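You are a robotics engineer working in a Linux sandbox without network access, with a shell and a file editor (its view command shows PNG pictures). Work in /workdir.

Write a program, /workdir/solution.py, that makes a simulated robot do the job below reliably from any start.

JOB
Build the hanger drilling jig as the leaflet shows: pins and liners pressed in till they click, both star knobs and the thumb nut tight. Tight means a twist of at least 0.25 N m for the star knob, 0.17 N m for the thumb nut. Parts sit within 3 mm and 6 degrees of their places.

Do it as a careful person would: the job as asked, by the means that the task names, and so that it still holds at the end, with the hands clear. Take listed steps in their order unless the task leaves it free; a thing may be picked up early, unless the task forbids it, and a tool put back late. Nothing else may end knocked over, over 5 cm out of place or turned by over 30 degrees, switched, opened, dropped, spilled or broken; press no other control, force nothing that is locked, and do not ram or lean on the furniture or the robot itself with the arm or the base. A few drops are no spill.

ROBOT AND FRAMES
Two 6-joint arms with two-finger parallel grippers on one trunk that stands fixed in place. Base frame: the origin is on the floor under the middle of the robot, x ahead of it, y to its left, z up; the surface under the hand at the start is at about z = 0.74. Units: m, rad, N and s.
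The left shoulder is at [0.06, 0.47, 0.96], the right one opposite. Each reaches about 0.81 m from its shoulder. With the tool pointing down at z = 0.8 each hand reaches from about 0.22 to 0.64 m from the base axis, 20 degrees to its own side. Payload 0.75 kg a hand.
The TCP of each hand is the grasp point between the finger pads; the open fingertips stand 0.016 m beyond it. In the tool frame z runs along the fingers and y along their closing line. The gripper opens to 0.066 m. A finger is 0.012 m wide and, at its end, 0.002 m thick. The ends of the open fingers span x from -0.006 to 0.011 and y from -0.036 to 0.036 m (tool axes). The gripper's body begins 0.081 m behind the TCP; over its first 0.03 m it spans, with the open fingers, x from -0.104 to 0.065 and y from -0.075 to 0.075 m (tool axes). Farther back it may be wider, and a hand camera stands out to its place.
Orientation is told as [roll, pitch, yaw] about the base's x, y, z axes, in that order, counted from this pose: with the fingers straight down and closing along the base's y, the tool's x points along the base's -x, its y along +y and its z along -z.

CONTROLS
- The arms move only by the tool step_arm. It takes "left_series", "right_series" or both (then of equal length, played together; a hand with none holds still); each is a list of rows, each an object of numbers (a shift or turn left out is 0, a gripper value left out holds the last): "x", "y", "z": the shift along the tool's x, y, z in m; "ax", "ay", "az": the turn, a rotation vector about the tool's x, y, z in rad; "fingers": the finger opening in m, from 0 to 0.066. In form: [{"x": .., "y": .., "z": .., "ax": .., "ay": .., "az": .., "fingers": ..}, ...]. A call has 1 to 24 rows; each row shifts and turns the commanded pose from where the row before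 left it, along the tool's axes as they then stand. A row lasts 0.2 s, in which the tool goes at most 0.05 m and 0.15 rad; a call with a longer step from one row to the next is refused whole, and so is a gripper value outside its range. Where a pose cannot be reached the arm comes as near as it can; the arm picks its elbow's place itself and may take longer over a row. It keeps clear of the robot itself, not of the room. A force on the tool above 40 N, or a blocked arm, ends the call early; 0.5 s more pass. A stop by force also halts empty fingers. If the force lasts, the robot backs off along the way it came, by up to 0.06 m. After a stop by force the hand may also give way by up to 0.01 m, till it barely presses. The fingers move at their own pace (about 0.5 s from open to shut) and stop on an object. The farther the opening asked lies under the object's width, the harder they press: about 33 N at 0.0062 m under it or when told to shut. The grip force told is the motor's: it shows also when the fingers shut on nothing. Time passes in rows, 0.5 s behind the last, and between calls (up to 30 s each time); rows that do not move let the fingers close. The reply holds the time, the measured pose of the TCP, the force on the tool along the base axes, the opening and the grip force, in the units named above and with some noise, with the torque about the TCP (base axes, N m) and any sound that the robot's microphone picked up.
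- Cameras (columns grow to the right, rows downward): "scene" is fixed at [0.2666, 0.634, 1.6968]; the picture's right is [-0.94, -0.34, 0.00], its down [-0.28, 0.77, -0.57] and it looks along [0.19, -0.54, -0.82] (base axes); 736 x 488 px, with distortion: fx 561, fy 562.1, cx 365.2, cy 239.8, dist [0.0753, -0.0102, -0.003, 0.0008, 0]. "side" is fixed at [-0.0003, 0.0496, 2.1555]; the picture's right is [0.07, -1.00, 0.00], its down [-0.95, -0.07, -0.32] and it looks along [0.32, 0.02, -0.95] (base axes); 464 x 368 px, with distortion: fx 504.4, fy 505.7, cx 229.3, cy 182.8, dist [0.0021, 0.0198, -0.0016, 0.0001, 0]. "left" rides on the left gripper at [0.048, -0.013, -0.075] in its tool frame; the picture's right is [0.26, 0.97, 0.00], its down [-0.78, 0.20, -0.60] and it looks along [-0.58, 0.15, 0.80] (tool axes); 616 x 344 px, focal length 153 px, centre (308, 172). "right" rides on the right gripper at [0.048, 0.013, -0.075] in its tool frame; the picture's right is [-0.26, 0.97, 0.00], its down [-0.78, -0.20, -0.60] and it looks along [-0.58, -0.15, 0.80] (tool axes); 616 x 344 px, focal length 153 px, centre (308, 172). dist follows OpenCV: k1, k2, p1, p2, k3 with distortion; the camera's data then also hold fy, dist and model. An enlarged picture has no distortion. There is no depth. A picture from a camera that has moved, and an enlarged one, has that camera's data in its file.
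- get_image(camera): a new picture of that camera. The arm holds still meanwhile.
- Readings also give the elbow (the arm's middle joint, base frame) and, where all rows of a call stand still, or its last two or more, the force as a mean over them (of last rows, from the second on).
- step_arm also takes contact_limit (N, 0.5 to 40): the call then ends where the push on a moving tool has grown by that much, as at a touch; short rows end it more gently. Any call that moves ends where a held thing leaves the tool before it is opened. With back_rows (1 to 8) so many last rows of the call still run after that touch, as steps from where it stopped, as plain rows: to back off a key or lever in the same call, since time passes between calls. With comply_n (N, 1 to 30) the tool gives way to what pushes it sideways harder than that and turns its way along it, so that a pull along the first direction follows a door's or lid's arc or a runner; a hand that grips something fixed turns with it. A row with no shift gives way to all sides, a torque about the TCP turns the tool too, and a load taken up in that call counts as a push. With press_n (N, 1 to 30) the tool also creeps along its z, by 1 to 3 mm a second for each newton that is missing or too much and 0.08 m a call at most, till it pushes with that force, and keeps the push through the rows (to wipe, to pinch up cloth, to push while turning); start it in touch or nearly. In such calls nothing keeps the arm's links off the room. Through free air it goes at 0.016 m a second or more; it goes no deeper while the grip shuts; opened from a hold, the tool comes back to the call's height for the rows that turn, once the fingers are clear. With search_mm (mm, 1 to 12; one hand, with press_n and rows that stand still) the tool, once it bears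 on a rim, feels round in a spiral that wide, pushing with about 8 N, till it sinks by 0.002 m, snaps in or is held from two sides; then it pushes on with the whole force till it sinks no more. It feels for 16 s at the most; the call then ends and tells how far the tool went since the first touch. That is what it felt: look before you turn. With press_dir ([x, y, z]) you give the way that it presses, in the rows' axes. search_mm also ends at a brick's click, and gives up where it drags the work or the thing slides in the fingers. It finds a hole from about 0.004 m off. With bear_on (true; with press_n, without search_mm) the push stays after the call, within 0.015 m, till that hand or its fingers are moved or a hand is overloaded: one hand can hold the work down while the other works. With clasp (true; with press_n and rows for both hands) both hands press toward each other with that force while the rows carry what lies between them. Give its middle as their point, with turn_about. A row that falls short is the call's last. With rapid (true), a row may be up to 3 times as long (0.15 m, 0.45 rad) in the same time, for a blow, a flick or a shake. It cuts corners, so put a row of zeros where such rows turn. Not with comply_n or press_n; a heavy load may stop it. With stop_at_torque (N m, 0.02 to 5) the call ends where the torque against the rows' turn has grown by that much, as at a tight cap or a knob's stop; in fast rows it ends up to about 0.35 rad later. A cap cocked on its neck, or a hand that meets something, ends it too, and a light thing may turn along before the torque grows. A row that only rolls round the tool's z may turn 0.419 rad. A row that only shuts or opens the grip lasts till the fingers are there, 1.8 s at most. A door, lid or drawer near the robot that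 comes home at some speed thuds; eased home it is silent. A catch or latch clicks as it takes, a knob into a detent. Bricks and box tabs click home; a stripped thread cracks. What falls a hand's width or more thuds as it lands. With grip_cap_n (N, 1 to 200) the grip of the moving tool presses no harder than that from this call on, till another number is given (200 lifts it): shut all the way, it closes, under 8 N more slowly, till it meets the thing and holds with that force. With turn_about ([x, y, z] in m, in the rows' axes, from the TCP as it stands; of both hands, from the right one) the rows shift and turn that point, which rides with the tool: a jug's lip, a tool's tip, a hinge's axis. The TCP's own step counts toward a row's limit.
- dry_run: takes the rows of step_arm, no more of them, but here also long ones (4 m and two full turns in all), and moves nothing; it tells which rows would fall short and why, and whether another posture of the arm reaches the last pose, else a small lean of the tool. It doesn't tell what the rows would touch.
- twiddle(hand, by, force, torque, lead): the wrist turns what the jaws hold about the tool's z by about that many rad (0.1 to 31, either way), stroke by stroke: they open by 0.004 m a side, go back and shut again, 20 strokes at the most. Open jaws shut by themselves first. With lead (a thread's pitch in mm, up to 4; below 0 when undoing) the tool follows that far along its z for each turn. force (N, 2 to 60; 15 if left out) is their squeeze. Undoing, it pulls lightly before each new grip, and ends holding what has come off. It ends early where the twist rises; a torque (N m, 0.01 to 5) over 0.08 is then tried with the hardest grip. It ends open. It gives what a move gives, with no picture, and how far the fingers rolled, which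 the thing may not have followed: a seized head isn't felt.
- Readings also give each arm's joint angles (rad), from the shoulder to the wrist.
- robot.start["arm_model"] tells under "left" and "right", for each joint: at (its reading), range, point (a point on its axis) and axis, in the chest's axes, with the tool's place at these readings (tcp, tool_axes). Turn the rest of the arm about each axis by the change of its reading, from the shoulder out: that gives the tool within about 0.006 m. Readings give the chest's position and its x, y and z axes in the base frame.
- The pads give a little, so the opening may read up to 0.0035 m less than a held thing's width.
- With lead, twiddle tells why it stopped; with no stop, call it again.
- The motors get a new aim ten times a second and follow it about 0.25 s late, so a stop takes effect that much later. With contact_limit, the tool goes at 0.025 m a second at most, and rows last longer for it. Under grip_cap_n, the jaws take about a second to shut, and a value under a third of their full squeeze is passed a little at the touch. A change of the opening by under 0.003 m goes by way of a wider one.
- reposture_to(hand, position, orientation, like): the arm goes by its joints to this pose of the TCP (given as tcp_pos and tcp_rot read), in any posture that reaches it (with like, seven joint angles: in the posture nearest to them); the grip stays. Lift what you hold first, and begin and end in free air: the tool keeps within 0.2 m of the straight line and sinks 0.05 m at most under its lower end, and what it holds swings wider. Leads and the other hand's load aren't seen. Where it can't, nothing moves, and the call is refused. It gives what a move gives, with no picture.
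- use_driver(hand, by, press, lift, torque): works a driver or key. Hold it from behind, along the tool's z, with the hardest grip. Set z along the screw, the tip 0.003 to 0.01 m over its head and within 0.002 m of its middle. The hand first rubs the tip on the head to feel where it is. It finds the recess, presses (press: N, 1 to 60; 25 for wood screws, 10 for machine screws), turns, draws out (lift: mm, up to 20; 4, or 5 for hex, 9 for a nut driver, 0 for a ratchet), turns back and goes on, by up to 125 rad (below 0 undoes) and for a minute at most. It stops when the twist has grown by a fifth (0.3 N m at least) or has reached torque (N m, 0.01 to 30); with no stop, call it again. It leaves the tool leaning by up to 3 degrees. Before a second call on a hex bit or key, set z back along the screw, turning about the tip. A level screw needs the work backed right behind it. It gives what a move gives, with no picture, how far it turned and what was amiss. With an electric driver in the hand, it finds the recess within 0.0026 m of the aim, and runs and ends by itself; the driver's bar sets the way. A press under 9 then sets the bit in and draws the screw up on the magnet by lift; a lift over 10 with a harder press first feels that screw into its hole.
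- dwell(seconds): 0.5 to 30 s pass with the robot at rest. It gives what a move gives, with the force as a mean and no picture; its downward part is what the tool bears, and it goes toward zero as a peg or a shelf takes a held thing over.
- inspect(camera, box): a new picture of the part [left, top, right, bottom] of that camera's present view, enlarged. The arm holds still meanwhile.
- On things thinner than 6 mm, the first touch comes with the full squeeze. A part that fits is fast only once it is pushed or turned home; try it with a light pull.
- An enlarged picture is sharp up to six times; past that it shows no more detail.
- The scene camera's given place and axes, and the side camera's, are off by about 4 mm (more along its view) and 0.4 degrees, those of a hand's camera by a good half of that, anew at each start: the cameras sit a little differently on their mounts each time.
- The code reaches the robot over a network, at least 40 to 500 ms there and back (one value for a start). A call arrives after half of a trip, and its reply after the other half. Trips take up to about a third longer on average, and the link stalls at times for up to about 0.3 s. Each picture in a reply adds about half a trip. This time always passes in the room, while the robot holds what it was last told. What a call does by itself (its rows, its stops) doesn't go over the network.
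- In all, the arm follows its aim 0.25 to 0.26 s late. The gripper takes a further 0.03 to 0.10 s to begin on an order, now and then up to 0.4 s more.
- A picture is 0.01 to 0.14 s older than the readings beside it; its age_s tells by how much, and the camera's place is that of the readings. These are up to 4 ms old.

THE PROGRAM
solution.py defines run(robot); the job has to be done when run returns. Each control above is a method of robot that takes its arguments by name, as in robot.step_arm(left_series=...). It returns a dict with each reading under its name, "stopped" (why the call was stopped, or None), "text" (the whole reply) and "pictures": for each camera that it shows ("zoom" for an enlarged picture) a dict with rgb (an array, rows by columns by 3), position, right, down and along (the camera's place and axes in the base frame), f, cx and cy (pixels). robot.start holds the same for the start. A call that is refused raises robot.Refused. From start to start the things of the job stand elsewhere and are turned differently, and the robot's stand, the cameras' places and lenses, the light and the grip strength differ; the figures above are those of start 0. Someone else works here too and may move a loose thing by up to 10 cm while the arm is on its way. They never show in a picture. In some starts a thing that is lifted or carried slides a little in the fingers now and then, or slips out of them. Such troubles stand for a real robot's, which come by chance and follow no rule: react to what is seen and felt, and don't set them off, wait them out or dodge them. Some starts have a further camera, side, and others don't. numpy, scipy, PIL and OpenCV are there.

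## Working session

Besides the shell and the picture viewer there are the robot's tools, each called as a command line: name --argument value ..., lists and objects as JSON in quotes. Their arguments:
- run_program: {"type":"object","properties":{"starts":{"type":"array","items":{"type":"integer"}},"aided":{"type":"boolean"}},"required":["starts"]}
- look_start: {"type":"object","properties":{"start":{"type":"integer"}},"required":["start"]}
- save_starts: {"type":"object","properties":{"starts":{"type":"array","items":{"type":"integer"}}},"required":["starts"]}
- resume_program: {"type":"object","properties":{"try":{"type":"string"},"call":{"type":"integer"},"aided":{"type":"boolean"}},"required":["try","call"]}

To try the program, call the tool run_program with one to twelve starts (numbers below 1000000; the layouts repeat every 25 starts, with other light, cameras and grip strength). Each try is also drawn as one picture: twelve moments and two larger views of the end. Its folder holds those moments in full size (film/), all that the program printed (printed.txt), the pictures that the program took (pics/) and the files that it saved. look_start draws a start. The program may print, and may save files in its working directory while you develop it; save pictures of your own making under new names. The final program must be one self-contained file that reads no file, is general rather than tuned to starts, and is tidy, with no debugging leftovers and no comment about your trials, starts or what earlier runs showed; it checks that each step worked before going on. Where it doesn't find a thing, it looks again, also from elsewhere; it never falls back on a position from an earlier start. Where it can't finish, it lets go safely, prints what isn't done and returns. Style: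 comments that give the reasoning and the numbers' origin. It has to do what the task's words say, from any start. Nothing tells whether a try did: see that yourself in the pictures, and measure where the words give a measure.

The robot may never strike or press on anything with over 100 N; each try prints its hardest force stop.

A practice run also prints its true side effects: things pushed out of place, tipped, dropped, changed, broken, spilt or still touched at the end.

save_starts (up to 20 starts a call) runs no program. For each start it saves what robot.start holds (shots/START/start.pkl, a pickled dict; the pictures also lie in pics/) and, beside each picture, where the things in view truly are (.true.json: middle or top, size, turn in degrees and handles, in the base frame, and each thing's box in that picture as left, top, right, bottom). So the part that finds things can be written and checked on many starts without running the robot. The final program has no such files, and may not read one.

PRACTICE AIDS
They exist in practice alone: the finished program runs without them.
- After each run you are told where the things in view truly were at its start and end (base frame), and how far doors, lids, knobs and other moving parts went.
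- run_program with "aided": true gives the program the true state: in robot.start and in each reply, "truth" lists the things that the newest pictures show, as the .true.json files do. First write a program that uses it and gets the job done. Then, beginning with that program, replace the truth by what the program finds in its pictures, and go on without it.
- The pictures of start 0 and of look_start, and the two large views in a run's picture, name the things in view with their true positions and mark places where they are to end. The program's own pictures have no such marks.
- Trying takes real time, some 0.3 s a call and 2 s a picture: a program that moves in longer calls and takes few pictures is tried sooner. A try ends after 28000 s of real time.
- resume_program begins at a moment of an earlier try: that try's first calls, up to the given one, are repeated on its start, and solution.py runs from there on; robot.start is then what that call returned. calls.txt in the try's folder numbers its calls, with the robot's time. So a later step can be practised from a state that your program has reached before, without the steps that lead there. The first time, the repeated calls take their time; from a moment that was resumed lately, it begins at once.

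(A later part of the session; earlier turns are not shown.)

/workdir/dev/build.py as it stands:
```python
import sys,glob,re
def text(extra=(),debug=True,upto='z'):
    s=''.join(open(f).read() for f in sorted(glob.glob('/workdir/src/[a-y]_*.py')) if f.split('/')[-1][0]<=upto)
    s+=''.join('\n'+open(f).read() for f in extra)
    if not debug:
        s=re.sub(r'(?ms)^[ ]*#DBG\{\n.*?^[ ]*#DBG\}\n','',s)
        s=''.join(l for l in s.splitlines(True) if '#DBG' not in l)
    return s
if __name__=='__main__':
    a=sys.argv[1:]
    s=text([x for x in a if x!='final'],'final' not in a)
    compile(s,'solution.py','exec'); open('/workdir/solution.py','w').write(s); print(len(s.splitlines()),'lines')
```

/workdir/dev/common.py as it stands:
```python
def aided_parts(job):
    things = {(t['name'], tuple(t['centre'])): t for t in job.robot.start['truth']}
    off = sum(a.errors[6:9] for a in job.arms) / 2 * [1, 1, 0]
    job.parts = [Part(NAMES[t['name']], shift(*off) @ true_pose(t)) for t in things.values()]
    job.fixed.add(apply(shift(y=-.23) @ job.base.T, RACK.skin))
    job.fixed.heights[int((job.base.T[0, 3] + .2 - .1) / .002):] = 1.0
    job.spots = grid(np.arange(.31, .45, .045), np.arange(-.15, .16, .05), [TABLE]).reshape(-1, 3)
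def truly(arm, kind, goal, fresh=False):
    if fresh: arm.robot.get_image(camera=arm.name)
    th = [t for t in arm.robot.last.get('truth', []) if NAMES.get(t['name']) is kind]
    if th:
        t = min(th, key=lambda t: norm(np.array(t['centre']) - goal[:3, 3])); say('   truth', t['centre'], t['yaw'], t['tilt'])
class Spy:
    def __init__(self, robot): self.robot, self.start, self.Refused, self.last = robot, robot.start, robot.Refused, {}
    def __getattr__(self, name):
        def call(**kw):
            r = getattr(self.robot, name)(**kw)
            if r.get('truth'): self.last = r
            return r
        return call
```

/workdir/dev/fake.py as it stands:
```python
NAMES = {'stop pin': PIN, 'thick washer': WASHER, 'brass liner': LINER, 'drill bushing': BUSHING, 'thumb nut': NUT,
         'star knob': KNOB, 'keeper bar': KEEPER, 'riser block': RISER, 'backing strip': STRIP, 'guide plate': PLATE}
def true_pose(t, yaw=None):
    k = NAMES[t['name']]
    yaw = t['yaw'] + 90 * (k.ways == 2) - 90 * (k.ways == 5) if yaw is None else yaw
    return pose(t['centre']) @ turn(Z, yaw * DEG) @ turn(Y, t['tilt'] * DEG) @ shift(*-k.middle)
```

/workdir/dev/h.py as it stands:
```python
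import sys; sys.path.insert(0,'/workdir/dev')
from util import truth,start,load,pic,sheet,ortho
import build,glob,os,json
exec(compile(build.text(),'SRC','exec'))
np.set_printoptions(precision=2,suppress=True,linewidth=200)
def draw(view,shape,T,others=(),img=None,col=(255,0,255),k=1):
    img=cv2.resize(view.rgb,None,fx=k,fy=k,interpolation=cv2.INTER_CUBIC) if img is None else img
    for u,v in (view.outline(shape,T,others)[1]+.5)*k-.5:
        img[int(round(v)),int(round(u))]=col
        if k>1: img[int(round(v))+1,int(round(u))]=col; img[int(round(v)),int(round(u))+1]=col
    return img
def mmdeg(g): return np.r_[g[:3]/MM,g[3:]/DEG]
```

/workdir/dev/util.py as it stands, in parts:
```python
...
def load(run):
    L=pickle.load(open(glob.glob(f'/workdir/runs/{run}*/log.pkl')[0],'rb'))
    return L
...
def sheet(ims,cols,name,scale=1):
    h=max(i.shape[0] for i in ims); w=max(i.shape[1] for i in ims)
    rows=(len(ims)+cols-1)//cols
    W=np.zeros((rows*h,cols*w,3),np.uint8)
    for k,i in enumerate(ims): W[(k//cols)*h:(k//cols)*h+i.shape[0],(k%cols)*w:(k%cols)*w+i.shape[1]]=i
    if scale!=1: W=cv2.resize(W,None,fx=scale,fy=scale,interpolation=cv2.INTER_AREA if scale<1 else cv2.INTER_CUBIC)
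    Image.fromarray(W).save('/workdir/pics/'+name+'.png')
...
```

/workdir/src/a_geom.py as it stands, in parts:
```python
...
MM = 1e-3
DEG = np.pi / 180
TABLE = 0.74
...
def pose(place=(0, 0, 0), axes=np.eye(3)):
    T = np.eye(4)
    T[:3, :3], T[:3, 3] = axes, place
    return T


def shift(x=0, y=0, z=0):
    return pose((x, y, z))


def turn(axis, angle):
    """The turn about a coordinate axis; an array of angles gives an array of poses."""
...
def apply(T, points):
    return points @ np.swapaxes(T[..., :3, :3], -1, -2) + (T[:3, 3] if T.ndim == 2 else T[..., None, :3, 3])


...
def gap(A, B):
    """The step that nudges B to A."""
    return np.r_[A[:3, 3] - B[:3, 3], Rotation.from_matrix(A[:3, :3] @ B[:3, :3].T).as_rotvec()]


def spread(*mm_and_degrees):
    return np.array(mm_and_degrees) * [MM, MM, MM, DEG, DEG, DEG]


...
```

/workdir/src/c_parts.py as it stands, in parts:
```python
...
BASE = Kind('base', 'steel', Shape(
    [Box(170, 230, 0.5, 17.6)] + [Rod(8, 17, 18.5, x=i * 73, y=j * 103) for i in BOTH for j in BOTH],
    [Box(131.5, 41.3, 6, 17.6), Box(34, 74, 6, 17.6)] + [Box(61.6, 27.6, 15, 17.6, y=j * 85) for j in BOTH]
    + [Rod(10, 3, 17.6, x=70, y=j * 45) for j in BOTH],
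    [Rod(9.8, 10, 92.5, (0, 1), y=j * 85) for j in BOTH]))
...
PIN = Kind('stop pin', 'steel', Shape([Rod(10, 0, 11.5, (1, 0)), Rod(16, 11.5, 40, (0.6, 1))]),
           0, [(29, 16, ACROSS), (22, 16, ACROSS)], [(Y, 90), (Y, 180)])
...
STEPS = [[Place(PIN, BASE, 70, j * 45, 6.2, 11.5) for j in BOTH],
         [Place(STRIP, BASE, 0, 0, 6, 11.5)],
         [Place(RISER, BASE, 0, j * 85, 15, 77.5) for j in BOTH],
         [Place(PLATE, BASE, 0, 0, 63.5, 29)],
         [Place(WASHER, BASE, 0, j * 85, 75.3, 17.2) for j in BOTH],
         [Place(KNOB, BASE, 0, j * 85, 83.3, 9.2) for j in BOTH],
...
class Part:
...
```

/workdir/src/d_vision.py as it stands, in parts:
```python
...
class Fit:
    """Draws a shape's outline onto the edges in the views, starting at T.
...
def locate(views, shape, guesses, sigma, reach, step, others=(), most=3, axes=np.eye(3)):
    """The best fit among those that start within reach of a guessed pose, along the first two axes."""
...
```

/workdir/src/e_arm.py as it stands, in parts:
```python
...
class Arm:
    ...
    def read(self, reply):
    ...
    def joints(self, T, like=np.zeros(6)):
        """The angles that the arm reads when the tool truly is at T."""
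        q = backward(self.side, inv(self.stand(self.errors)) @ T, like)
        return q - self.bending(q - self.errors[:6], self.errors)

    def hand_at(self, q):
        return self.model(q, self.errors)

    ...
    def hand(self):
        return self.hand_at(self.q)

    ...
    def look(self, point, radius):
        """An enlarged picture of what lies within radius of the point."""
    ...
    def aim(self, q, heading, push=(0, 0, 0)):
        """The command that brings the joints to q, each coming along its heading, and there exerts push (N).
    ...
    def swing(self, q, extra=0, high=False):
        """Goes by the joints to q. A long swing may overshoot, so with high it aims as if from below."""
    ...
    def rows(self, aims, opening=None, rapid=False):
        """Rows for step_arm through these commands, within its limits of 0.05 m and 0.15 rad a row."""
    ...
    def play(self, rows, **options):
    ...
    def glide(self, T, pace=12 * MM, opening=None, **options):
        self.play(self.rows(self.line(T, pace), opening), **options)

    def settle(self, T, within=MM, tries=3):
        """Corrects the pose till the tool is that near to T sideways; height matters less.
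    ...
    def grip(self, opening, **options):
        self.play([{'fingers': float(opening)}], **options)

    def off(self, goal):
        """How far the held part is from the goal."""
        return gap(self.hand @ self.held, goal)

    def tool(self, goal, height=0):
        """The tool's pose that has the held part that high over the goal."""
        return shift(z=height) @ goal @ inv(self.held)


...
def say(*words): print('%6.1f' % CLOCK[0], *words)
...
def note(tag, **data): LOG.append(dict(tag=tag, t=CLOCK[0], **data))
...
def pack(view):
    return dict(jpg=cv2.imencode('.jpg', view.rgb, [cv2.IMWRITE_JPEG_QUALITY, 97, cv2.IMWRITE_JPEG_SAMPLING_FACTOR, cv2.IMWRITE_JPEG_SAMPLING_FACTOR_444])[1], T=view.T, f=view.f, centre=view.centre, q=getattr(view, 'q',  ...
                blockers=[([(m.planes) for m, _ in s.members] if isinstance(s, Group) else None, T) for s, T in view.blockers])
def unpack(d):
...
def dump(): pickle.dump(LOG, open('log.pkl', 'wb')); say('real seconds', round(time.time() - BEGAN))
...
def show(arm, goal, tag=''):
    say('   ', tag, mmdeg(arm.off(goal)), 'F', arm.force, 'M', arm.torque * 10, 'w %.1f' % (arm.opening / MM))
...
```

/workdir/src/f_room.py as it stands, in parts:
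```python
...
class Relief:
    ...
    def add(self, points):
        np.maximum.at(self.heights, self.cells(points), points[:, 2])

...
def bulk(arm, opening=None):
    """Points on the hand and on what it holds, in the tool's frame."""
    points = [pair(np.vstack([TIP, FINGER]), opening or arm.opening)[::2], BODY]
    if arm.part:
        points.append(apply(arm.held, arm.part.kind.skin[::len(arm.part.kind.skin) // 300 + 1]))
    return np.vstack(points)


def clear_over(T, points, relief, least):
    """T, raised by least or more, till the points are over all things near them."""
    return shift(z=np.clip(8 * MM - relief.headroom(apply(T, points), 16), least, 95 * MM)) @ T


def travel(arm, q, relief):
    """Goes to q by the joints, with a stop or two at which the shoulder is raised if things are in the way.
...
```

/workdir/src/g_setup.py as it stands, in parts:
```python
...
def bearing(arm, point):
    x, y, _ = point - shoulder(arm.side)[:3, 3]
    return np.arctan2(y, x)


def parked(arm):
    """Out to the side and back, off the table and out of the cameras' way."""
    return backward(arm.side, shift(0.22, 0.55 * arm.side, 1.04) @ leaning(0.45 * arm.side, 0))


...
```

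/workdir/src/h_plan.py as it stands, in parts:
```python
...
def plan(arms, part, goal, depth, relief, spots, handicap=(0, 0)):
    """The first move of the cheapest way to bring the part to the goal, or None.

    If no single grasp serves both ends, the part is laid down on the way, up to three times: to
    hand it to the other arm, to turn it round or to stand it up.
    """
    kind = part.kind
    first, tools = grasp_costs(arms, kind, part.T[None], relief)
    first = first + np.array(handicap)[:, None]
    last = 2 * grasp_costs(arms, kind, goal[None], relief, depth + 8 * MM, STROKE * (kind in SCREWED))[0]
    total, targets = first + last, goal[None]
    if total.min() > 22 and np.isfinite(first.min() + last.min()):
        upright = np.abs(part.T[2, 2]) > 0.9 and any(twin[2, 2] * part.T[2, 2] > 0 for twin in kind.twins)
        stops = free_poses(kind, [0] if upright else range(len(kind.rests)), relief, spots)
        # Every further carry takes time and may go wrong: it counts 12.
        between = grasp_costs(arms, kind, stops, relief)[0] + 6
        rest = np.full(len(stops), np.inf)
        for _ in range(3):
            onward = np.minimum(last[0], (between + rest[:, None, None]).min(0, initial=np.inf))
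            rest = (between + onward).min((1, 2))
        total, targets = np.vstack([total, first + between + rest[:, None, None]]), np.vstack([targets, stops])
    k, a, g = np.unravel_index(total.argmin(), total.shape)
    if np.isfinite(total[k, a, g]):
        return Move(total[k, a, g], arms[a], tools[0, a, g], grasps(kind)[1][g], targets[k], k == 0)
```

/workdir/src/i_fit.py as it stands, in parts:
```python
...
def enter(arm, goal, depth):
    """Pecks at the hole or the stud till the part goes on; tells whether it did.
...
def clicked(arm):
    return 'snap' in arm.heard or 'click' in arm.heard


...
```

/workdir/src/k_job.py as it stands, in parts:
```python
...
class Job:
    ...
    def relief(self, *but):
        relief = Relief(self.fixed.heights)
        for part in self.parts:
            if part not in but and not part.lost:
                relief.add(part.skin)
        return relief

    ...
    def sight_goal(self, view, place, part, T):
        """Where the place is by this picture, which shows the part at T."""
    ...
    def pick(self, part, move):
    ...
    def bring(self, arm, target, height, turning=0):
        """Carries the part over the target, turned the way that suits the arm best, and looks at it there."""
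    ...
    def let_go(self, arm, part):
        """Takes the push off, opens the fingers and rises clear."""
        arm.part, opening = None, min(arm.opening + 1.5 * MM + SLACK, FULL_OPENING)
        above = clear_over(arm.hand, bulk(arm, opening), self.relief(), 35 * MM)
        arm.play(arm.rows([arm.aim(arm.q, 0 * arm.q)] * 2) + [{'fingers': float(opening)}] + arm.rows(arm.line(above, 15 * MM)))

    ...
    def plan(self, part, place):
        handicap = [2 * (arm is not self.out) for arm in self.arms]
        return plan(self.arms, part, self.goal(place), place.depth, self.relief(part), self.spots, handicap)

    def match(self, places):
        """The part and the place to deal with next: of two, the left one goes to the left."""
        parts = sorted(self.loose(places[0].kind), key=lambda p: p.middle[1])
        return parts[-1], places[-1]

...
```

```bash
cd /workdir; sed -n 44,100p runs/020_start2/calls.txt | cut -c1-260; cat > /tmp/a.py <<'E'
exec(open('/workdir/dev/h.py').read())
L=load('020')
ims=[]
base=shift(.5267,.0589,.74)@turn(Z,-.1*DEG)
goal=base@STEPS[0][1].T
for e in L:
    if e['tag'] in('held',):
        v=unpack(e['view']); 
        print(e['t'],'was',mmdeg(gap(e['was'],goal))[:3], e['was'][:3,2],'fit',mmdeg(gap(e['T'],goal))[:3], e['T'][:3,2])
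        best=None
        for dz in np.arange(0,20,1.):
            f=Fit([v],PIN.shape,shift(z=dz*MM)@goal,spread(.5,.5,.5,1,1,1),[(BASE.shape,base)],(6,4))
            print('   ',dz,mmdeg(gap(f.T,goal)),round(f.score,2))
            if best is None or f.score>best.score: best=f
        g=np.clip(255*(v.rgb/255.)**.5,0,255).astype(np.uint8); v.rgb=g
        ims.append(g); ims.append(draw(v,PIN.shape,best.T,img=draw(v,BASE.shape,base,col=(0,255,0))))
sheet(ims,2,'a')
E
python3 /tmp/a.py
```

```text
44 64.4 s reposture_to
45 64.5 s inspect
46 66.0 s step_arm
47 66.9 s reposture_to
48 67.7 s reposture_to
49 69.1 s step_arm
50 70.6 s step_arm
51 71.4 s reposture_to
52 72.4 s step_arm
53 73.4 s step_arm
54 74.4 s step_arm
55 75.8 s step_arm
56 75.9 s inspect
57 77.3 s step_arm
58 78.1 s reposture_to
59 78.9 s reposture_to
60 80.7 s step_arm
61 81.6 s step_arm
62 83.2 s step_arm
63 84.0 s step_arm
64 84.8 s reposture_to
65 85.6 s reposture_to
66 87.2 s step_arm
67 88.2 s step_arm
68 89.3 s step_arm
69 90.2 s step_arm
70 91.2 s step_arm
71 92.6 s step_arm
72 92.7 s inspect
73 94.1 s step_arm
74 94.9 s reposture_to
75 95.7 s reposture_to
76 96.8 s step_arm
77 98.6 s step_arm
78 99.4 s reposture_to
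79 100.6 s step_arm
80 101.6 s step_arm
81 102.6 s step_arm
82 104.5 s step_arm
64.4 was [ 5.7  -1.18 38.46] [-0.02  0.02  1.  ] fit [ 6.49 -1.68 37.71] [0.02 0.01 1.  ]
    0.0 [ 0.02  0.33 -0.21 -0.64 -0.4   0.  ] 0.15
    1.0 [-0.24  0.1   0.88 -0.32 -0.16 -0.  ] 0.11
    2.0 [-0.12 -0.16  1.87 -0.17 -0.95  0.  ] 0.1
    3.0 [-0.2   0.05  2.92 -0.15  0.03  0.  ] 0.09
    4.0 [ 0.4  -0.06  4.26  0.03  0.47  0.  ] 0.12
    5.0 [ 0.15  0.07  5.02 -0.18  0.39  0.  ] 0.12
    6.0 [-0.12  0.17  5.79 -0.26  0.29  0.  ] 0.12
    7.0 [ 0.22  0.03  7.12  0.18 -0.17  0.  ] 0.12
    8.0 [-0.01  0.14  8.14  0.25 -0.57 -0.  ] 0.13
    9.0 [ 0.43  0.05  9.16  1.35 -0.25 -0.  ] 0.21
    10.0 [ 0.19  0.23  9.97  1.13 -0.46 -0.  ] 0.23
    11.0 [-0.16  0.37 10.95  0.15  0.45  0.  ] 0.23
    12.0 [-0.52  0.6  11.75  1.97  0.79 -0.01] 0.25
    13.0 [ 0.16  0.19 13.15 -0.01  0.27 -0.  ] 0.2
    14.0 [ 0.24  0.03 13.96 -0.39 -0.59  0.  ] 0.21
    15.0 [-0.05  0.27 14.97 -0.39  0.13  0.  ] 0.19
    16.0 [ 0.26  0.29 15.91 -0.04  0.46  0.  ] 0.19
    17.0 [-0.01  0.41 16.81 -0.2   0.09  0.  ] 0.19
    18.0 [ 0.24  0.34 18.18 -0.24  0.67  0.  ] 0.23
    19.0 [ 0.31  0.43 19.09 -0.49 -0.04 -0.  ] 0.23
75.8 was [-4.72  3.95  2.65] [ 0.04 -0.    1.  ] fit [ 1.85 -0.1  -0.23] [-0.01  0.03  1.  ]
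    0.0 [ 0.15  0.56  0.1  -0.8   0.81  0.  ] 0.41
    1.0 [-0.11  0.65  0.84 -1.2   0.4  -0.  ] 0.43
    2.0 [ 0.49  0.57  1.63 -0.62 -1.27  0.  ] 0.33
    3.0 [-0.13 -0.17  2.73  0.08 -0.61  0.  ] 0.17
    4.0 [-0.33  0.07  3.76 -0.16  0.09  0.  ] 0.15
    5.0 [-0.07  0.01  5.09  0.2   0.59 -0.  ] 0.13
    6.0 [ 0.1   0.15  5.99 -0.   -0.35  0.  ] 0.15
    7.0 [ 0.03  0.22  6.99 -0.4   0.44  0.  ] 0.12
    8.0 [ 0.09  0.12  7.93 -0.34 -0.29  0.  ] 0.12
    9.0 [ 0.24  0.05  9.19 -0.38  0.57 -0.  ] 0.14
    10.0 [-0.3   0.23  9.81 -0.49  0.77 -0.  ] 0.17
    11.0 [-0.06  0.13 10.84 -0.96 -0.15  0.  ] 0.14
    12.0 [ 0.22  0.24 12.11 -0.83  0.26  0.  ] 0.23
    13.0 [-0.06  0.41 12.58 -0.87 -0.21 -0.  ] 0.24
    14.0 [-0.03  0.34 13.88 -1.04  0.08  0.  ] 0.21
    15.0 [ 0.14  0.41 14.9  -0.58  0.27  0.  ] 0.18
    16.0 [ 0.3   0.22 16.1   0.2  -0.11 -0.  ] 0.18
    17.0 [ 0.07  0.24 17.12  0.72 -0.1   0.  ] 0.18
    18.0 [-0.26  0.27 17.85  0.28  0.39 -0.  ] 0.21
    19.0 [ 0.21 -0.14 19.36 -0.19  0.66  0.  ] 0.26
92.6 was [-5.43  5.21  0.75] [ 0.03 -0.01  1.  ] fit [-2.17  2.26  2.31] [-0.    0.02  1.  ]
    0.0 [ 0.22  0.49  0.25 -2.29 -0.37  0.01] 0.45
    1.0 [ 0.2   0.14  0.82 -0.59 -0.05  0.  ] 0.26
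    2.0 [-0.2   0.21  1.54 -0.41 -0.32 -0.  ] 0.22
    3.0 [-0.22 -0.17  2.82 -0.1  -0.29 -0.  ] 0.13
    4.0 [0.19 0.05 4.13 0.05 0.04 0.  ] 0.11
    5.0 [-0.    0.11  4.98  0.1  -0.04  0.  ] 0.1
    6.0 [-0.06 -0.03  6.02  0.17  0.17 -0.  ] 0.1
    7.0 [-0.08  0.24  6.94 -0.25 -0.07 -0.  ] 0.09
    8.0 [-0.01  0.14  7.98 -0.29  0.07 -0.  ] 0.1
    9.0 [ 0.33  0.35  9.16  0.23  0.23 -0.  ] 0.1
    10.0 [-0.09  0.18  9.94 -0.22  0.18 -0.  ] 0.11
    11.0 [ 0.35  0.37 11.23  0.27  0.34  0.  ] 0.12
    12.0 [ 0.6   0.24 12.2   0.02 -0.58 -0.  ] 0.15
    13.0 [ 0.02  0.48 13.02  0.34  0.18  0.  ] 0.16
    14.0 [ 0.14  0.63 14.01 -0.14  0.55  0.  ] 0.15
    15.0 [ 0.16 -0.02 15.11 -0.03 -0.15 -0.  ] 0.12
    16.0 [ 0.08  0.29 15.93  0.04 -0.05  0.  ] 0.14
    17.0 [-0.25  0.32 16.76 -0.05  0.04  0.  ] 0.14
    18.0 [ 0.03 -0.24 18.09  0.18 -0.08  0.  ] 0.16
    19.0 [ 0.08 -0.18 19.11  0.02  0.24 -0.  ] 0.2
```

View /workdir/pics/a.png

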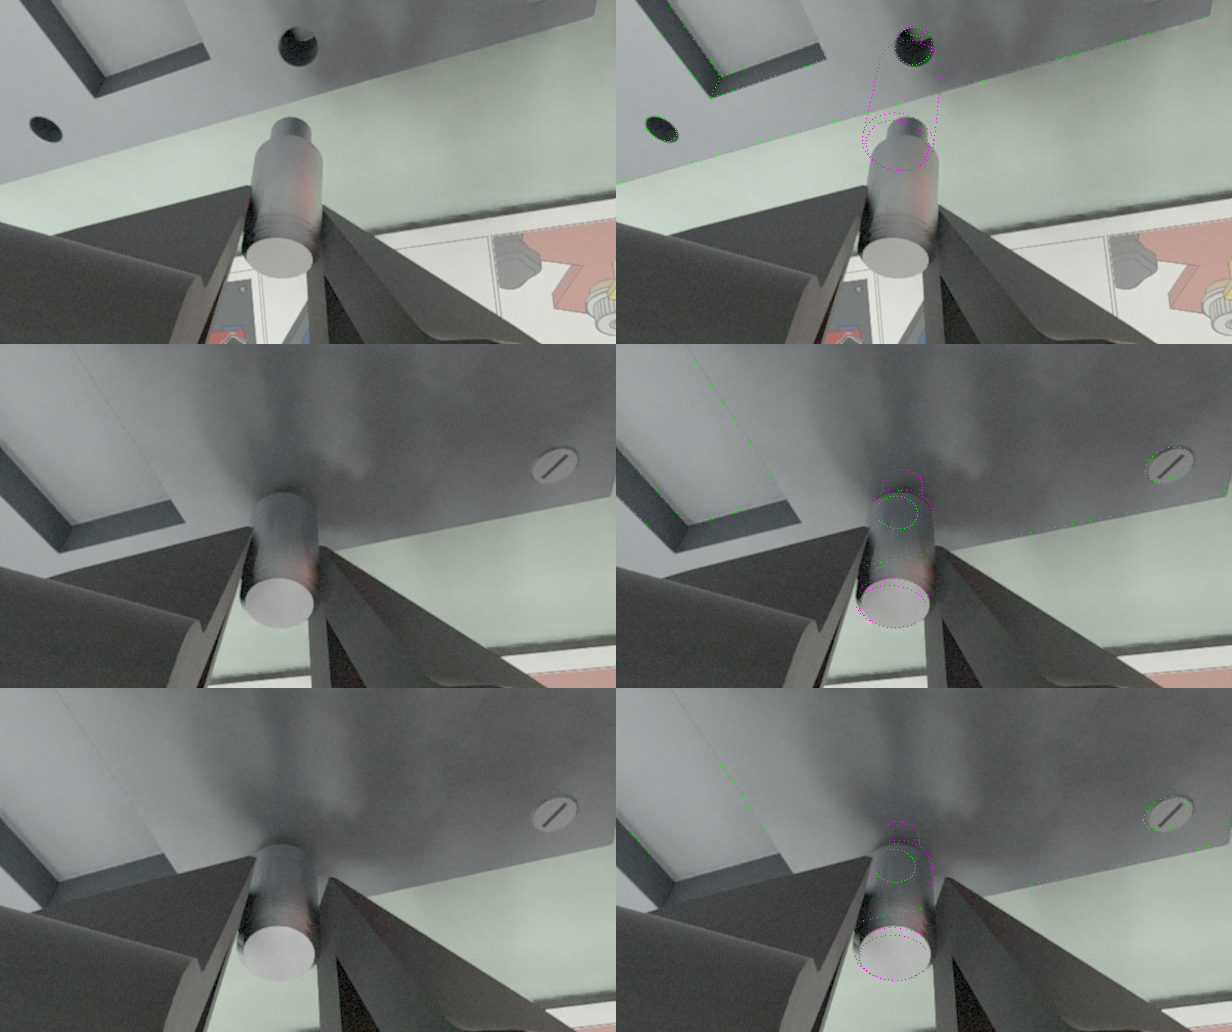

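```bash
cd /workdir; cat runs/020_start2/pics/055_zoom.json | head -30; ls runs/020_start2/film; tail -5 runs/020_start2/calls.txt; ls runs
```

```text
{"position": [0.5271, 0.1405, 0.8798], "right": [0.4236, 0.9043, -0.0541], "down": [0.4696, -0.1681, 0.8668], "along": [0.7747, -0.3925, -0.4958], "f": 463.0, "cx": 273.3, "cy": 298.7, "age_s": 0.03}00_0s.png
01_15s.png
02_21s.png
03_33s.png
04_46s.png
05_53s.png
06_63s.png
07_69s.png
08_81s.png
09_93s.png
10_99s.png
11_104s.png
78 99.4 s reposture_to
79 100.6 s step_arm
80 101.6 s step_arm
81 102.6 s step_arm
82 104.5 s step_arm
002_start0
003_start0
004_start0
005_start0
006_start0
007_start0
008_start0
009_start2
009_start8
010_start0
011_start2
012_start2
013_start18
013_start2
014_start2
015_start2
016_start2
017_start2
018_start2
019_start2
020_start2
```

```bash
cd /workdir; cat >> dev/common.py <<'E'
CACHE = {2: ([526.7, 58.9, -0.1],
  [-6.8,-2.3,2.4,35.7,40.,50.5,15.6,-7.9,-1.,2.3,-1.,0.8,0.9,-0.7,-2.9,2.3,-2.9,-0.3,4.3,0.7,2.],
  [-22.7,0.,-4.9,71.3,-22.3,25.3,0.1,-13.2,0.3,0.8,1.5,-2.7,1.4,-0.6,0.9,2.3,0.,0.3,0.7,1.1,4.3])}
def fast_set_up(job, n):
    (x, y, yaw), *errors = CACHE[n]
    job.base = Part(BASE, shift(x * MM, y * MM, TABLE) @ turn(Z, yaw * DEG))
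    job.fixed.add(job.base.skin)
    for arm, e in zip(job.arms, errors):
        arm.errors = np.array(e) * 1e-3
        arm.swing(parked(arm))
E
cat > dev/x7.py <<'E'
def push(arm, goal, F, sign=1, n=2):
    q = arm.joints(arm.tool(goal), arm.q)
    heading = sign * (q - arm.joints(arm.tool(goal, 10 * MM), q))
    arm.play(arm.rows([arm.aim(q, heading, F)] * n))
    show(arm, goal, 'F %s' % np.array(F)); truly(arm, PIN, goal, 1)
def run(robot):
    job = Job(Spy(robot))
    try:
        fast_set_up(job, 2); aided_parts(job)
        for k, lateral in ((1, 0), (0, 0)):
            part, place = job.match([STEPS[0][k]])
            move = job.plan(part, place)
            arm = job.pick(part, move)
            twin, view = job.bring(arm, job.goal(place), place.depth + 8 * MM)
            goal = job.sight_goal(view, place, part, arm.hand_at(view.q) @ arm.held) @ twin
            b = bearing(arm, goal[:3, 3]); out = np.array([np.cos(b), np.sin(b), 0])
            for lateral in ((0, -6, 6) if k else (0,)):
                say('==== lateral', lateral)
                arm.heard = ''
                if not enter(arm, goal, place.depth): say('not entered')
                truly(arm, PIN, goal, 1)
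                for F in (0, 3, 6, 9, 12, 15, 18, 22):
                    push(arm, goal, out * lateral + [0, 0, -F])
                    if clicked(arm): break
                push(arm, goal, [0, 0, 0])
                for F in (4, 8, 12, 16, 20, 24):
                    push(arm, goal, [0, 0, F], -1)
                    if arm.off(goal)[2] > 7 * MM: break
                else:
                    push(arm, goal, [0, 0, 0]); break
            part.T, part.place = goal, place
            job.let_go(arm, part); truly(arm, PIN, goal, 1)
    finally:
        dump()
E
python3 dev/build.py dev/fake.py dev/common.py dev/x7.py
```

```text
1403 lines
```

run_program --starts '[2]' --aided true

```text
start 2: the program crashed; ended at 11 s after 7 calls; force stops 0; side effects: none; picture: runs/021_start2/film.png
truly, at the start (base frame, m): backing strip middle [0.324, 0.209, 0.746], turned 70.0 degrees; guide plate middle [0.532, 0.259, 0.758], turned -15.0 degrees; riser block middle [0.297, 0.369, 0.764], turned -29.0 degrees; thick washer middle [0.324, -0.042, 0.744], turned 168.0 degrees; drill bushing middle [0.336, 0.109, 0.758], turned 138.0 degrees; riser block middle [0.32, 0.285, 0.764], turned -82.0 degrees; thick washer middle [0.317, -0.207, 0.744], turned -135.0 degrees; drill bushing middle [0.331, -0.272, 0.758], turned 37.0 degrees; keeper bar middle [0.398, -0.076, 0.751], turned -11.0 degrees; stop pin middle [0.382, 0.136, 0.76], turned 83.0 degrees; star knob middle [0.514, -0.273, 0.754], turned -38.0 degrees; brass liner middle [0.4, -0.178, 0.75], turned -135.0 degrees; stop pin middle [0.483, -0.071, 0.76], turned 0.0 degrees; star knob middle [0.317, 0.017, 0.754], turned 98.0 degrees; brass liner middle [0.371, 0.005, 0.75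], turned -107.0 degrees; thumb nut middle [0.324, -0.131, 0.749], turned 83.0 degrees
truly, at the end (base frame, m): backing strip middle [0.324, 0.209, 0.746], turned 70.0 degrees; guide plate middle [0.532, 0.259, 0.758], turned -15.0 degrees; riser block middle [0.297, 0.369, 0.764], turned -29.0 degrees; thick washer middle [0.324, -0.042, 0.744], turned 168.0 degrees; drill bushing middle [0.336, 0.109, 0.758], turned 138.0 degrees; riser block middle [0.32, 0.285, 0.764], turned -82.0 degrees; thick washer middle [0.317, -0.207, 0.744], turned -135.0 degrees; drill bushing middle [0.331, -0.272, 0.758], turned 37.0 degrees; keeper bar middle [0.398, -0.076, 0.751], turned -11.0 degrees; stop pin middle [0.386, 0.136, 0.76], turned 89.0 degrees; star knob middle [0.514, -0.273, 0.754], turned -38.0 degrees; brass liner middle [0.4, -0.178, 0.75], turned -135.0 degrees; stop pin middle [0.483, -0.071, 0.76], turned 0.0 degrees; star knob middle [0.317, 0.017, 0.754], turned 98.0 degrees; brass liner middle [0.371, 0.005, 0.75], turned -107.0 degrees; thumb nut middle [0.324, -0.131, 0.749], turned 83.0 degrees
   7.1 pick stop pin left lean 20 q [ 0.7  0.4  1.8  0.4  0.6 -1.1] seen [-0.3 -1.1 -1.4 -0.5 -0.3 -0. ] 0.66
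   9.7   gripped 14.6 32.4 off [-0.4  0.2  0.1  0.  -0.2 -0.1]
  10.9 real seconds 16
Traceback (most recent call last):
  File "solution.py", line 1382, in run
    arm = job.pick(part, move)
  File "solution.py", line 1230, in pick
    arm.glide(clear_over(arm.hand, bulk(arm), self.relief(part), 30 * MM), 15 * MM)
    ~~~~~~~~~^^^^^^^^^^^^^^^^^^^^^^^^^^^^^^^^^^^^^^^^^^^^^^^^^^^^^^^^^^^^^^^^^^^^^^
  File "solution.py", line 697, in glide
    self.play(self.rows(self.line(T, pace), opening), **options)
    ~~~~~~~~~^^^^^^^^^^^^^^^^^^^^^^^^^^^^^^^^^^^^^^^^^^^^^^^^^^^
  File "solution.py", line 680, in play
    self.check_hold()
    ~~~~~~~~~~~~~~~^^
  File "solution.py", line 656, in check_hold
    raise Mishap(f'the {part.kind.name} slipped out')
<run_path>.Mishap: the stop pin slipped out
```

```bash
cd /workdir; head -32 runs/018_start2/printed.txt | cut -c1-200; grep -n "^PAD\|^PIN" -A1 runs/018_start2/solution.py; grep -n "def grip" -A4 runs/018_start2/solution.py; grep -n "arm.grip(" runs/018_start2/solution.py runs/016_start2/solution.py runs/019_start2/solution.py; cat runs/021_start2/calls.txt
```

```text
  51.4 move stop pin left cost 6.9 True [596.6  13.7 746.5]
  58.5 pick stop pin left lean 40 q [ 1.   0.9  1.  -0.3  0.5  0.3] seen [-1.4 -1.2 -0.7 -0.3 -0.5 -0. ] 0.59
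  62.8   gripped 14.6 32.9 off [ 0.2 -0.3 -0.4 -0.1  0.  -0.1]
  64.2   place cost 2.3
  66.2   held [-1.2 -0.1 -1.8  0.7  0.4 -0.6] 0.68 149 opening 14.6
  66.2   jig [ 0.3  0.1  0.2 -0.  -0.  -0.1] 0.85 398
  69.1   lined up [ 0.9  0.  13.9 -0.1 -0.2 -0.1]
  69.1    truth [0.591, 0.025, 0.78] 10.0 1
  72.4     enter [ 2.7 -0.2 10.9 -0.1  0.   0.1] F [-10.5  10.2  12.3] M [2.1 2.1 0.1] w 14.6
  89.2    >> None ['the left tool went since the first touch: [-0.0014, 0.0014, -0.0033]']
  89.2     searched [ 3.1 -0.3  8.2 -1.9 -2.6  0.4] F [10.8 -9.   9.8] M [ 1.  -0.6  0. ] w 14.4
  91.0     down [ 4.6 -1.5  8.2 -0.5 -0.7 -0.1] F [-11.7  10.5   7.7] M [ 0.1 -0.1  0.2] w 14.4
  92.0     F10 [ 4.5 -2.   7.8 -1.  -0.2  0.7] F [ 3.2 -1.9 14.6] M [-0.5 -0.9  0.2] w 14.4
  93.0     F16 [ 1.8 -0.4  5.2 -0.5  0.7  0.9] F [ 3.3 -2.3 18.2] M [-2.1 -2.4 -0.8] w 14.6
  94.0     F22 [-7.6  3.8 -9.6  0.9  2.9  1.4] F [-0.4  1.3 24.4] M [-1.2  1.  -0.9] w 14.7
  94.9     eased [-7.5  4.3 -8.9  1.   2.9  1.5] F [-1.5  1.1  1. ] M [ 0.9  1.  -0.1] w 14.6
  97.3   END jig [-0.2  0.2  0.3 -0.  -0.2  0.1] 0.85 part [ 0.   0.1 -0.  -0.   0.  -0. ] 0.05 155
  97.3    truth [0.571, 0.035, 0.766] 58.0 90
  97.3 SAVED p0
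  97.3 move stop pin left cost 1.6 True [596.8 103.7 746.5]
 100.4 pick stop pin left lean 20 q [ 0.7  0.5  1.8  0.4  0.7 -1.4] seen [-1.2 -1.5 -1.3 -0.3 -0.   0. ] 0.63
 103.1   gripped 14.6 32.8 off [ 0.3  0.6  1.1 -0.1 -0.1 -0.2]
 104.3   place cost 0.6
 107.0   held [-0.5 -0.3  0.6  1.4  0.6 -0.5] 0.62 105 opening 14.6
 107.0   jig [-0.2 -0.  -0.   0.1  0.1  0.2] 0.73 413
 109.8   lined up [-0.   1.7 12.2  0.3 -0.   0.4]
 109.8    truth [0.59, 0.117, 0.779] 145.0 1
 111.2     enter [ 0.4 -1.   6.6  0.1  0.1 -0. ] F [-12.1   8.6   6.8] M [1.  0.4 0.3] w 14.6
 112.2     down [ 1.6 -2.   4.1 -0.4 -0.3 -0. ] F [-9.6  5.6  8.8] M [ 1.4  0.7 -0.2] w 14.6
 113.3    >> None ['heard: snap']
 113.3     F10 [ 0.6 -1.3 -1.5 -0.2  0.   0.2] F [ 3.1 -2.4 13. ] M [-2.7 -1.6  0.3] w 14.6
 114.1     eased [ 0.2 -0.8 -1.1 -0.2  0.2  0.3] F [-11.9   9.4  -1. ] M [-1.8 -1.4 -0.3] w 14.6
266:PIN = Kind('stop pin', 'steel', Shape([Rod(10, 0, 11.5, (1, 0)), Rod(16, 11.5, 40, (0.6, 1))]),
267-           0, [(29, 16, ACROSS), (22, 16, ACROSS)], [(Y, 90), (Y, 180)])
--
757:PAD = np.array([5, 0, 10]) * MM  # the middle of the patch with which a finger holds
758-
697:    def grip(self, opening, **options):
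698-        self.play([{'fingers': float(opening)}], **options)
699-
700-
701-def enlarge(robot, camera, size, pixels):
runs/018_start2/solution.py:1041:        arm.grip(0)
runs/018_start2/solution.py:1155:        arm.grip(move.width + SLACK); arm.glide(shift(z=HOVER) @ arm.hand, 15 * MM)
runs/018_start2/solution.py:1174:    arm.grip(min(move.width + SLACK, FULL_OPENING)); arm.glide(shift(z=max(HOVER, place.depth - 30 * MM)) @ tool, 15 * MM)
runs/016_start2/solution.py:1030:        arm.grip(0)
runs/016_start2/solution.py:1138:        arm.grip(.026); arm.glide(shift(z=.04) @ arm.hand)
runs/019_start2/solution.py:1038:        arm.grip(0)
runs/019_start2/solution.py:1145:            arm.grip(.052); arm.burden = 0; truly(arm, kind, goal, 1)
runs/019_start2/solution.py:1147:            arm.play(arm.rows(arm.aims(poses, arm.q))); arm.grip(0); show(arm, held, goal, 'back')
1 2.4 s reposture_to
2 4.8 s reposture_to
3 7.1 s reposture_to
4 7.2 s inspect
5 8.7 s step_arm
6 9.7 s step_arm
7 10.9 s step_arm
```

View /workdir/runs/021_start2/film.png

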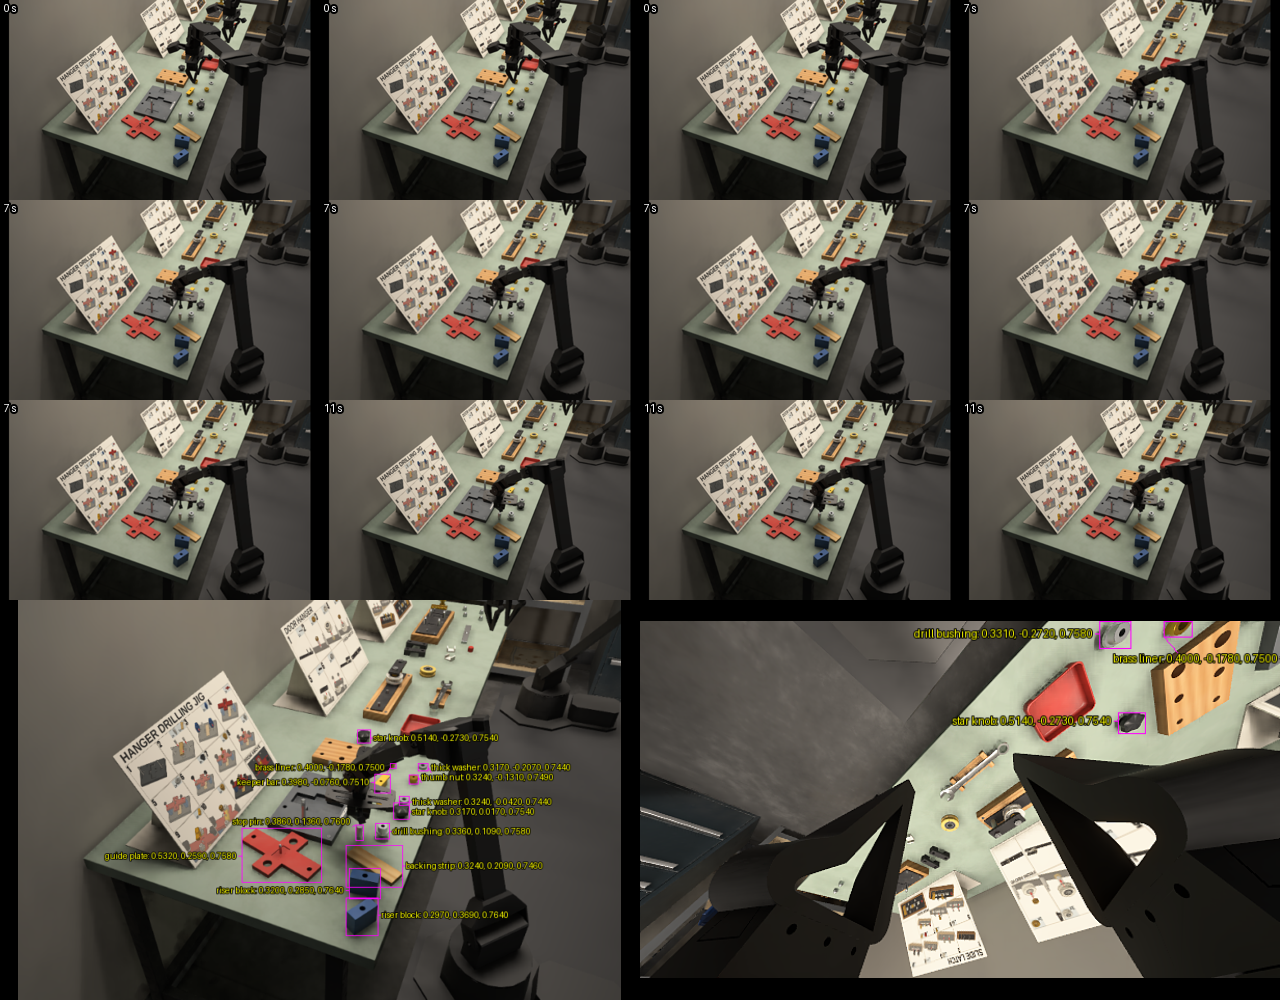

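```bash
cd /workdir; cat > dev/x8.py <<'E'
def push(arm, goal, F, sign=1, n=2):
    q = arm.joints(arm.tool(goal), arm.q)
    heading = sign * (q - arm.joints(arm.tool(goal, 10 * MM), q))
    arm.play(arm.rows([arm.aim(q, heading, F)] * n))
    show(arm, goal, 'F %s %.1f' % (np.array(F), arm.reply[arm.name + '_grip_force']))
def run(robot):
    job = Job(Spy(robot))
    try:
        fast_set_up(job, 2); aided_parts(job)
        part, place = job.match([STEPS[0][1]])
        move = job.plan(part, place); arm = move.arm
        G = inv(part.T) @ move.tool
        travel(arm, arm.joints(clear_over(move.tool, bulk(arm), job.relief(), 35 * MM)), job.relief())
        for cap in (None, None, None, 200, 200, 200):
            say('==== cap', cap)
            view = arm.look(part.middle, 40 * MM)
            fit = locate([view], PIN.shape, [part.T], spread(5, 5, .3, 0.3, 0.3, 5), 12 * MM, 2 * MM)
            say('seen', mmdeg(gap(fit.T, part.T)), fit.score); truly(arm, PIN, part.T)
            part.T = fit.T; tool = part.T @ G
            arm.glide(shift(z=1.5 * MM) @ tool, opening=.026); arm.settle(tool, 1.5 * MM)
            arm.grip(0, **({'grip_cap_n': cap} if cap else {}))
            arm.held = inv(G); show(arm, part.T, 'gripped %.1f' % arm.reply['left_grip_force'])
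            arm.glide(shift(z=30 * MM) @ tool, 15 * MM); show(arm, part.T, 'lifted %.1f' % arm.reply['left_grip_force'])
            if arm.opening > 3 * MM:
                view = arm.look(apply(arm.hand @ arm.held, PIN.middle), 40 * MM); hand = arm.hand_at(view.q)
                fit = locate([view], PIN.shape, [hand @ arm.held], spread(2, 2, 1, 1.5, 2, 5), 5 * MM, MM, axes=hand[:3, [0, 2, 1]])
                say('  held', mmdeg(gap(inv(hand) @ fit.T, arm.held)), '%.2f' % fit.score); truly(arm, PIN, part.T)
                note('held', kind=PIN.name, view=pack(view), T=fit.T, was=hand @ arm.held)
                arm.glide(tool, 8 * MM)
                for F in (0, 6, 12, 18, 24): push(arm, part.T, [0, 0, -F])
                push(arm, part.T, [0, 0, 0])
            arm.grip(.028); arm.glide(shift(z=35 * MM) @ tool, 15 * MM)
    finally:
        dump()
E
python3 dev/build.py dev/fake.py dev/common.py dev/x8.py
```

```text
1403 lines
```

run_program --starts '[2]' --aided true

```text
start 2: the program ran to its end; ended at 50 s after 49 calls; force stops 0; side effects: none; picture: runs/022_start2/film.png
truly, at the start (base frame, m): backing strip middle [0.324, 0.209, 0.746], turned 70.0 degrees; guide plate middle [0.532, 0.259, 0.758], turned -15.0 degrees; riser block middle [0.297, 0.369, 0.764], turned -29.0 degrees; thick washer middle [0.324, -0.042, 0.744], turned 168.0 degrees; drill bushing middle [0.336, 0.109, 0.758], turned 138.0 degrees; riser block middle [0.32, 0.285, 0.764], turned -82.0 degrees; thick washer middle [0.317, -0.207, 0.744], turned -135.0 degrees; drill bushing middle [0.331, -0.272, 0.758], turned 37.0 degrees; keeper bar middle [0.398, -0.076, 0.751], turned -11.0 degrees; stop pin middle [0.382, 0.136, 0.76], turned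 83.0 degrees; star knob middle [0.514, -0.273, 0.754], turned -38.0 degrees; brass liner middle [0.4, -0.178, 0.75], turned -135.0 degrees; stop pin middle [0.483, -0.071, 0.76], turned 0.0 degrees; star knob middle [0.317, 0.017, 0.754], turned 98.0 degrees; brass liner middle [0.371, 0.005, 0.75], turned -107.0 degrees; thumb nut middle [0.324, -0.131, 0.749], turned 83.0 degrees
truly, at the end (base frame, m): backing strip middle [0.324, 0.21, 0.746], turned 70.0 degrees; guide plate middle [0.532, 0.259, 0.758], turned -15.0 degrees; riser block middle [0.297, 0.369, 0.764], turned -29.0 degrees; thick washer middle [0.324, -0.042, 0.744], turned 168.0 degrees; drill bushing middle [0.336, 0.109, 0.758], turned 138.0 degrees; riser block middle [0.32, 0.285, 0.764], turned -82.0 degrees; thick washer middle [0.317, -0.207, 0.744], turned -135.0 degrees; drill bushing middle [0.331, -0.272, 0.758], turned 37.0 degrees; keeper bar middle [0.398, -0.076, 0.751], turned -11.0 degrees; stop pin middle [0.375, 0.148, 0.748], turned 7.0 degrees; star knob middle [0.514, -0.273, 0.754], turned -38.0 degrees; brass liner middle [0.4, -0.178, 0.75], turned -135.0 degrees; stop pin middle [0.483, -0.071, 0.76], turned 0.0 degrees; star knob middle [0.317, 0.017, 0.754], turned 98.0 degrees; brass liner middle [0.371, 0.005, 0.75], turned -107.0 degrees; thumb nut middle [0.324, -0.131, 0.749], turned 83.0 degrees
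lifted 32.7 [ 1.  -0.1 29.6  0.2 -0.1 -0.1] F [-1.5  0.4 -6.7] M [-0.8 -0.2 -0.4] w 14.6
  10.7   held [-0.5 -0.1  2.3  1.   1.6 -0.7] 0.69
  10.7    truth [0.383, 0.136, 0.789] 83.0 1
  13.3     F [0 0 0] 34.0 [-0.2 -0.5  0.6 -0.1 -0.  -0. ] F [-0.4 -0.1  8.1] M [ 1.5  1.8 -0.4] w 14.6
  14.3     F [ 0  0 -6] 33.0 [-0.3 -0.7  0.4 -0.1 -0.1 -0.3] F [-0.6 -1.4 11.3] M [-0.7  0.9  1.7] w 14.6
  15.3     F [  0   0 -12] 33.5 [-0.3  0.5 -0.1  0.7 -0.6 -1.1] F [ 0.2 -0.2 16.1] M [-1.5  0.1  0.4] w 14.6
  16.3     F [  0   0 -18] 32.5 [-1.1  3.  -2.5  1.1 -0.6 -2.1] F [-2.7  1.4 20.2] M [-1.4 -1.   0.1] w 14.6
  17.4     F [  0   0 -24] 33.3 [ -2.3  14.3 -12.3   2.5   0.5  -2. ] F [ 4.7 -0.3 15.9] M [-1.2 -0.8  1.9] w 15.2
  18.4     F [0 0 0] 33.1 [ -7.    7.  -14.    1.6   1.2  -0.3] F [-1.2  0.2 -6. ] M [-0.3 -1.2 -0.7] w 14.6
  20.7 ==== cap None
  20.7 seen [-1.3 12.2 -0.1 -0.1  0.  -0.1] 0.12902512048560366
  20.7    truth [0.375, 0.148, 0.748] 7.0 90
  23.3     gripped 25.7 [ 1.3  0.4  0.5 -0.1 -0.3 -0.2] F [ 2.1 -0.9  1.8] M [ 0.4  1.1 -0.9] w 0.0
  24.3     lifted 25.2 [ 1.6 -0.7 29.5 -0.2 -0.3 -0.2] F [-0.4  0.7 -5.7] M [-0.6 -1.1 -0.2] w 0.0
  26.1 ==== cap None
  26.1 seen [-8.2 12.6 -0.  -0.1  0.1 -0.4] 0.17241463678126567
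  26.1    truth [0.375, 0.148, 0.748] 7.0 90
  28.6     gripped 25.3 [-1.5  0.1  0.8  0.1 -0.1  0. ] F [-0.1 -0.8  3.6] M [ 0.6  0.4 -0.5] w 0.0
  29.6     lifted 26.4 [ 0.2 -1.4 30.5 -0.1 -0.1 -0.2] F [-0.5  0.6 -5.8] M [-0.6 -0.4  0. ] w 0.0
  31.4 ==== cap 200
  31.4 seen [-0.7  2.1  0.   0.   0.  -0.1] 0.2138460971729801
  31.4    truth [0.375, 0.148, 0.748] 7.0 90
  35.5     gripped 26.3 [ 0.1  0.4 -0.2 -0.  -0.  -0.1] F [ 7.1 -6.  -5.2] M [-0.1  1.8  0.8] w 0.0
  36.7     lifted 25.6 [ 0.8 -0.7 30.3 -0.2 -0.1 -0.2] F [-0.3  0.  -5.5] M [-0.5 -1.2 -0.2] w 0.0
  38.6 ==== cap 200
  38.6 seen [-1.5  3.   0.   0.  -0.1  0.2] 0.22222707506551478
  38.6    truth [0.375, 0.148, 0.748] 7.0 90
  41.0     gripped 26.0 [ 0.4  0.4 -0.1  0.1 -0.4 -0.1] F [ 1.4 -1.3  2.5] M [ 0.5  1.2 -0.7] w 0.0
  42.1     lifted 26.2 [ 2.  -0.6 28.7  0.2 -0.3 -0.1] F [-2.1 -0.9 -5.8] M [-0.7 -1.1  0.2] w 0.0
  44.0 ==== cap 200
  44.0 seen [ 0.5  0.4 -0.   0.   0.1 -0.2] 0.19444678283489295
  44.0    truth [0.375, 0.148, 0.748] 7.0 90
  46.9     gripped 22.6 [ 0.5  0.4  0.   0.2 -0.2 -0.2] F [-0.5  0.4  3.1] M [-0.2  0.9  0. ] w 0.0
  47.9     lifted 23.0 [ 1.6 -0.5 28.3  0.2 -0.3  0. ] F [-0.6  0.4 -5.4] M [-0.5 -0.8  0. ] w 0.0
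  49.7 real seconds 75
```

```bash
cd /workdir; python3 - <<'E'
s=open('dev/x7.py').read()
s=s.replace("""            arm = job.pick(part, move)
""","""            for _ in range(3):
                try:
                    arm = job.pick(part, move); break
                except Mishap as m:
                    say('MISHAP', m); part.lost = False; part.T = pose(np.r_[part.T[:2, 3], TABLE]); move = job.plan(part, place)
                    move.arm.grip(.04)
            held = arm.held
""").replace("""            goal = job.sight_goal""","""            arm.held = held
            goal = job.sight_goal""")
open('dev/x7.py','w').write(s)
E
python3 dev/build.py dev/fake.py dev/common.py dev/x7.py
```

```text
1410 lines
```

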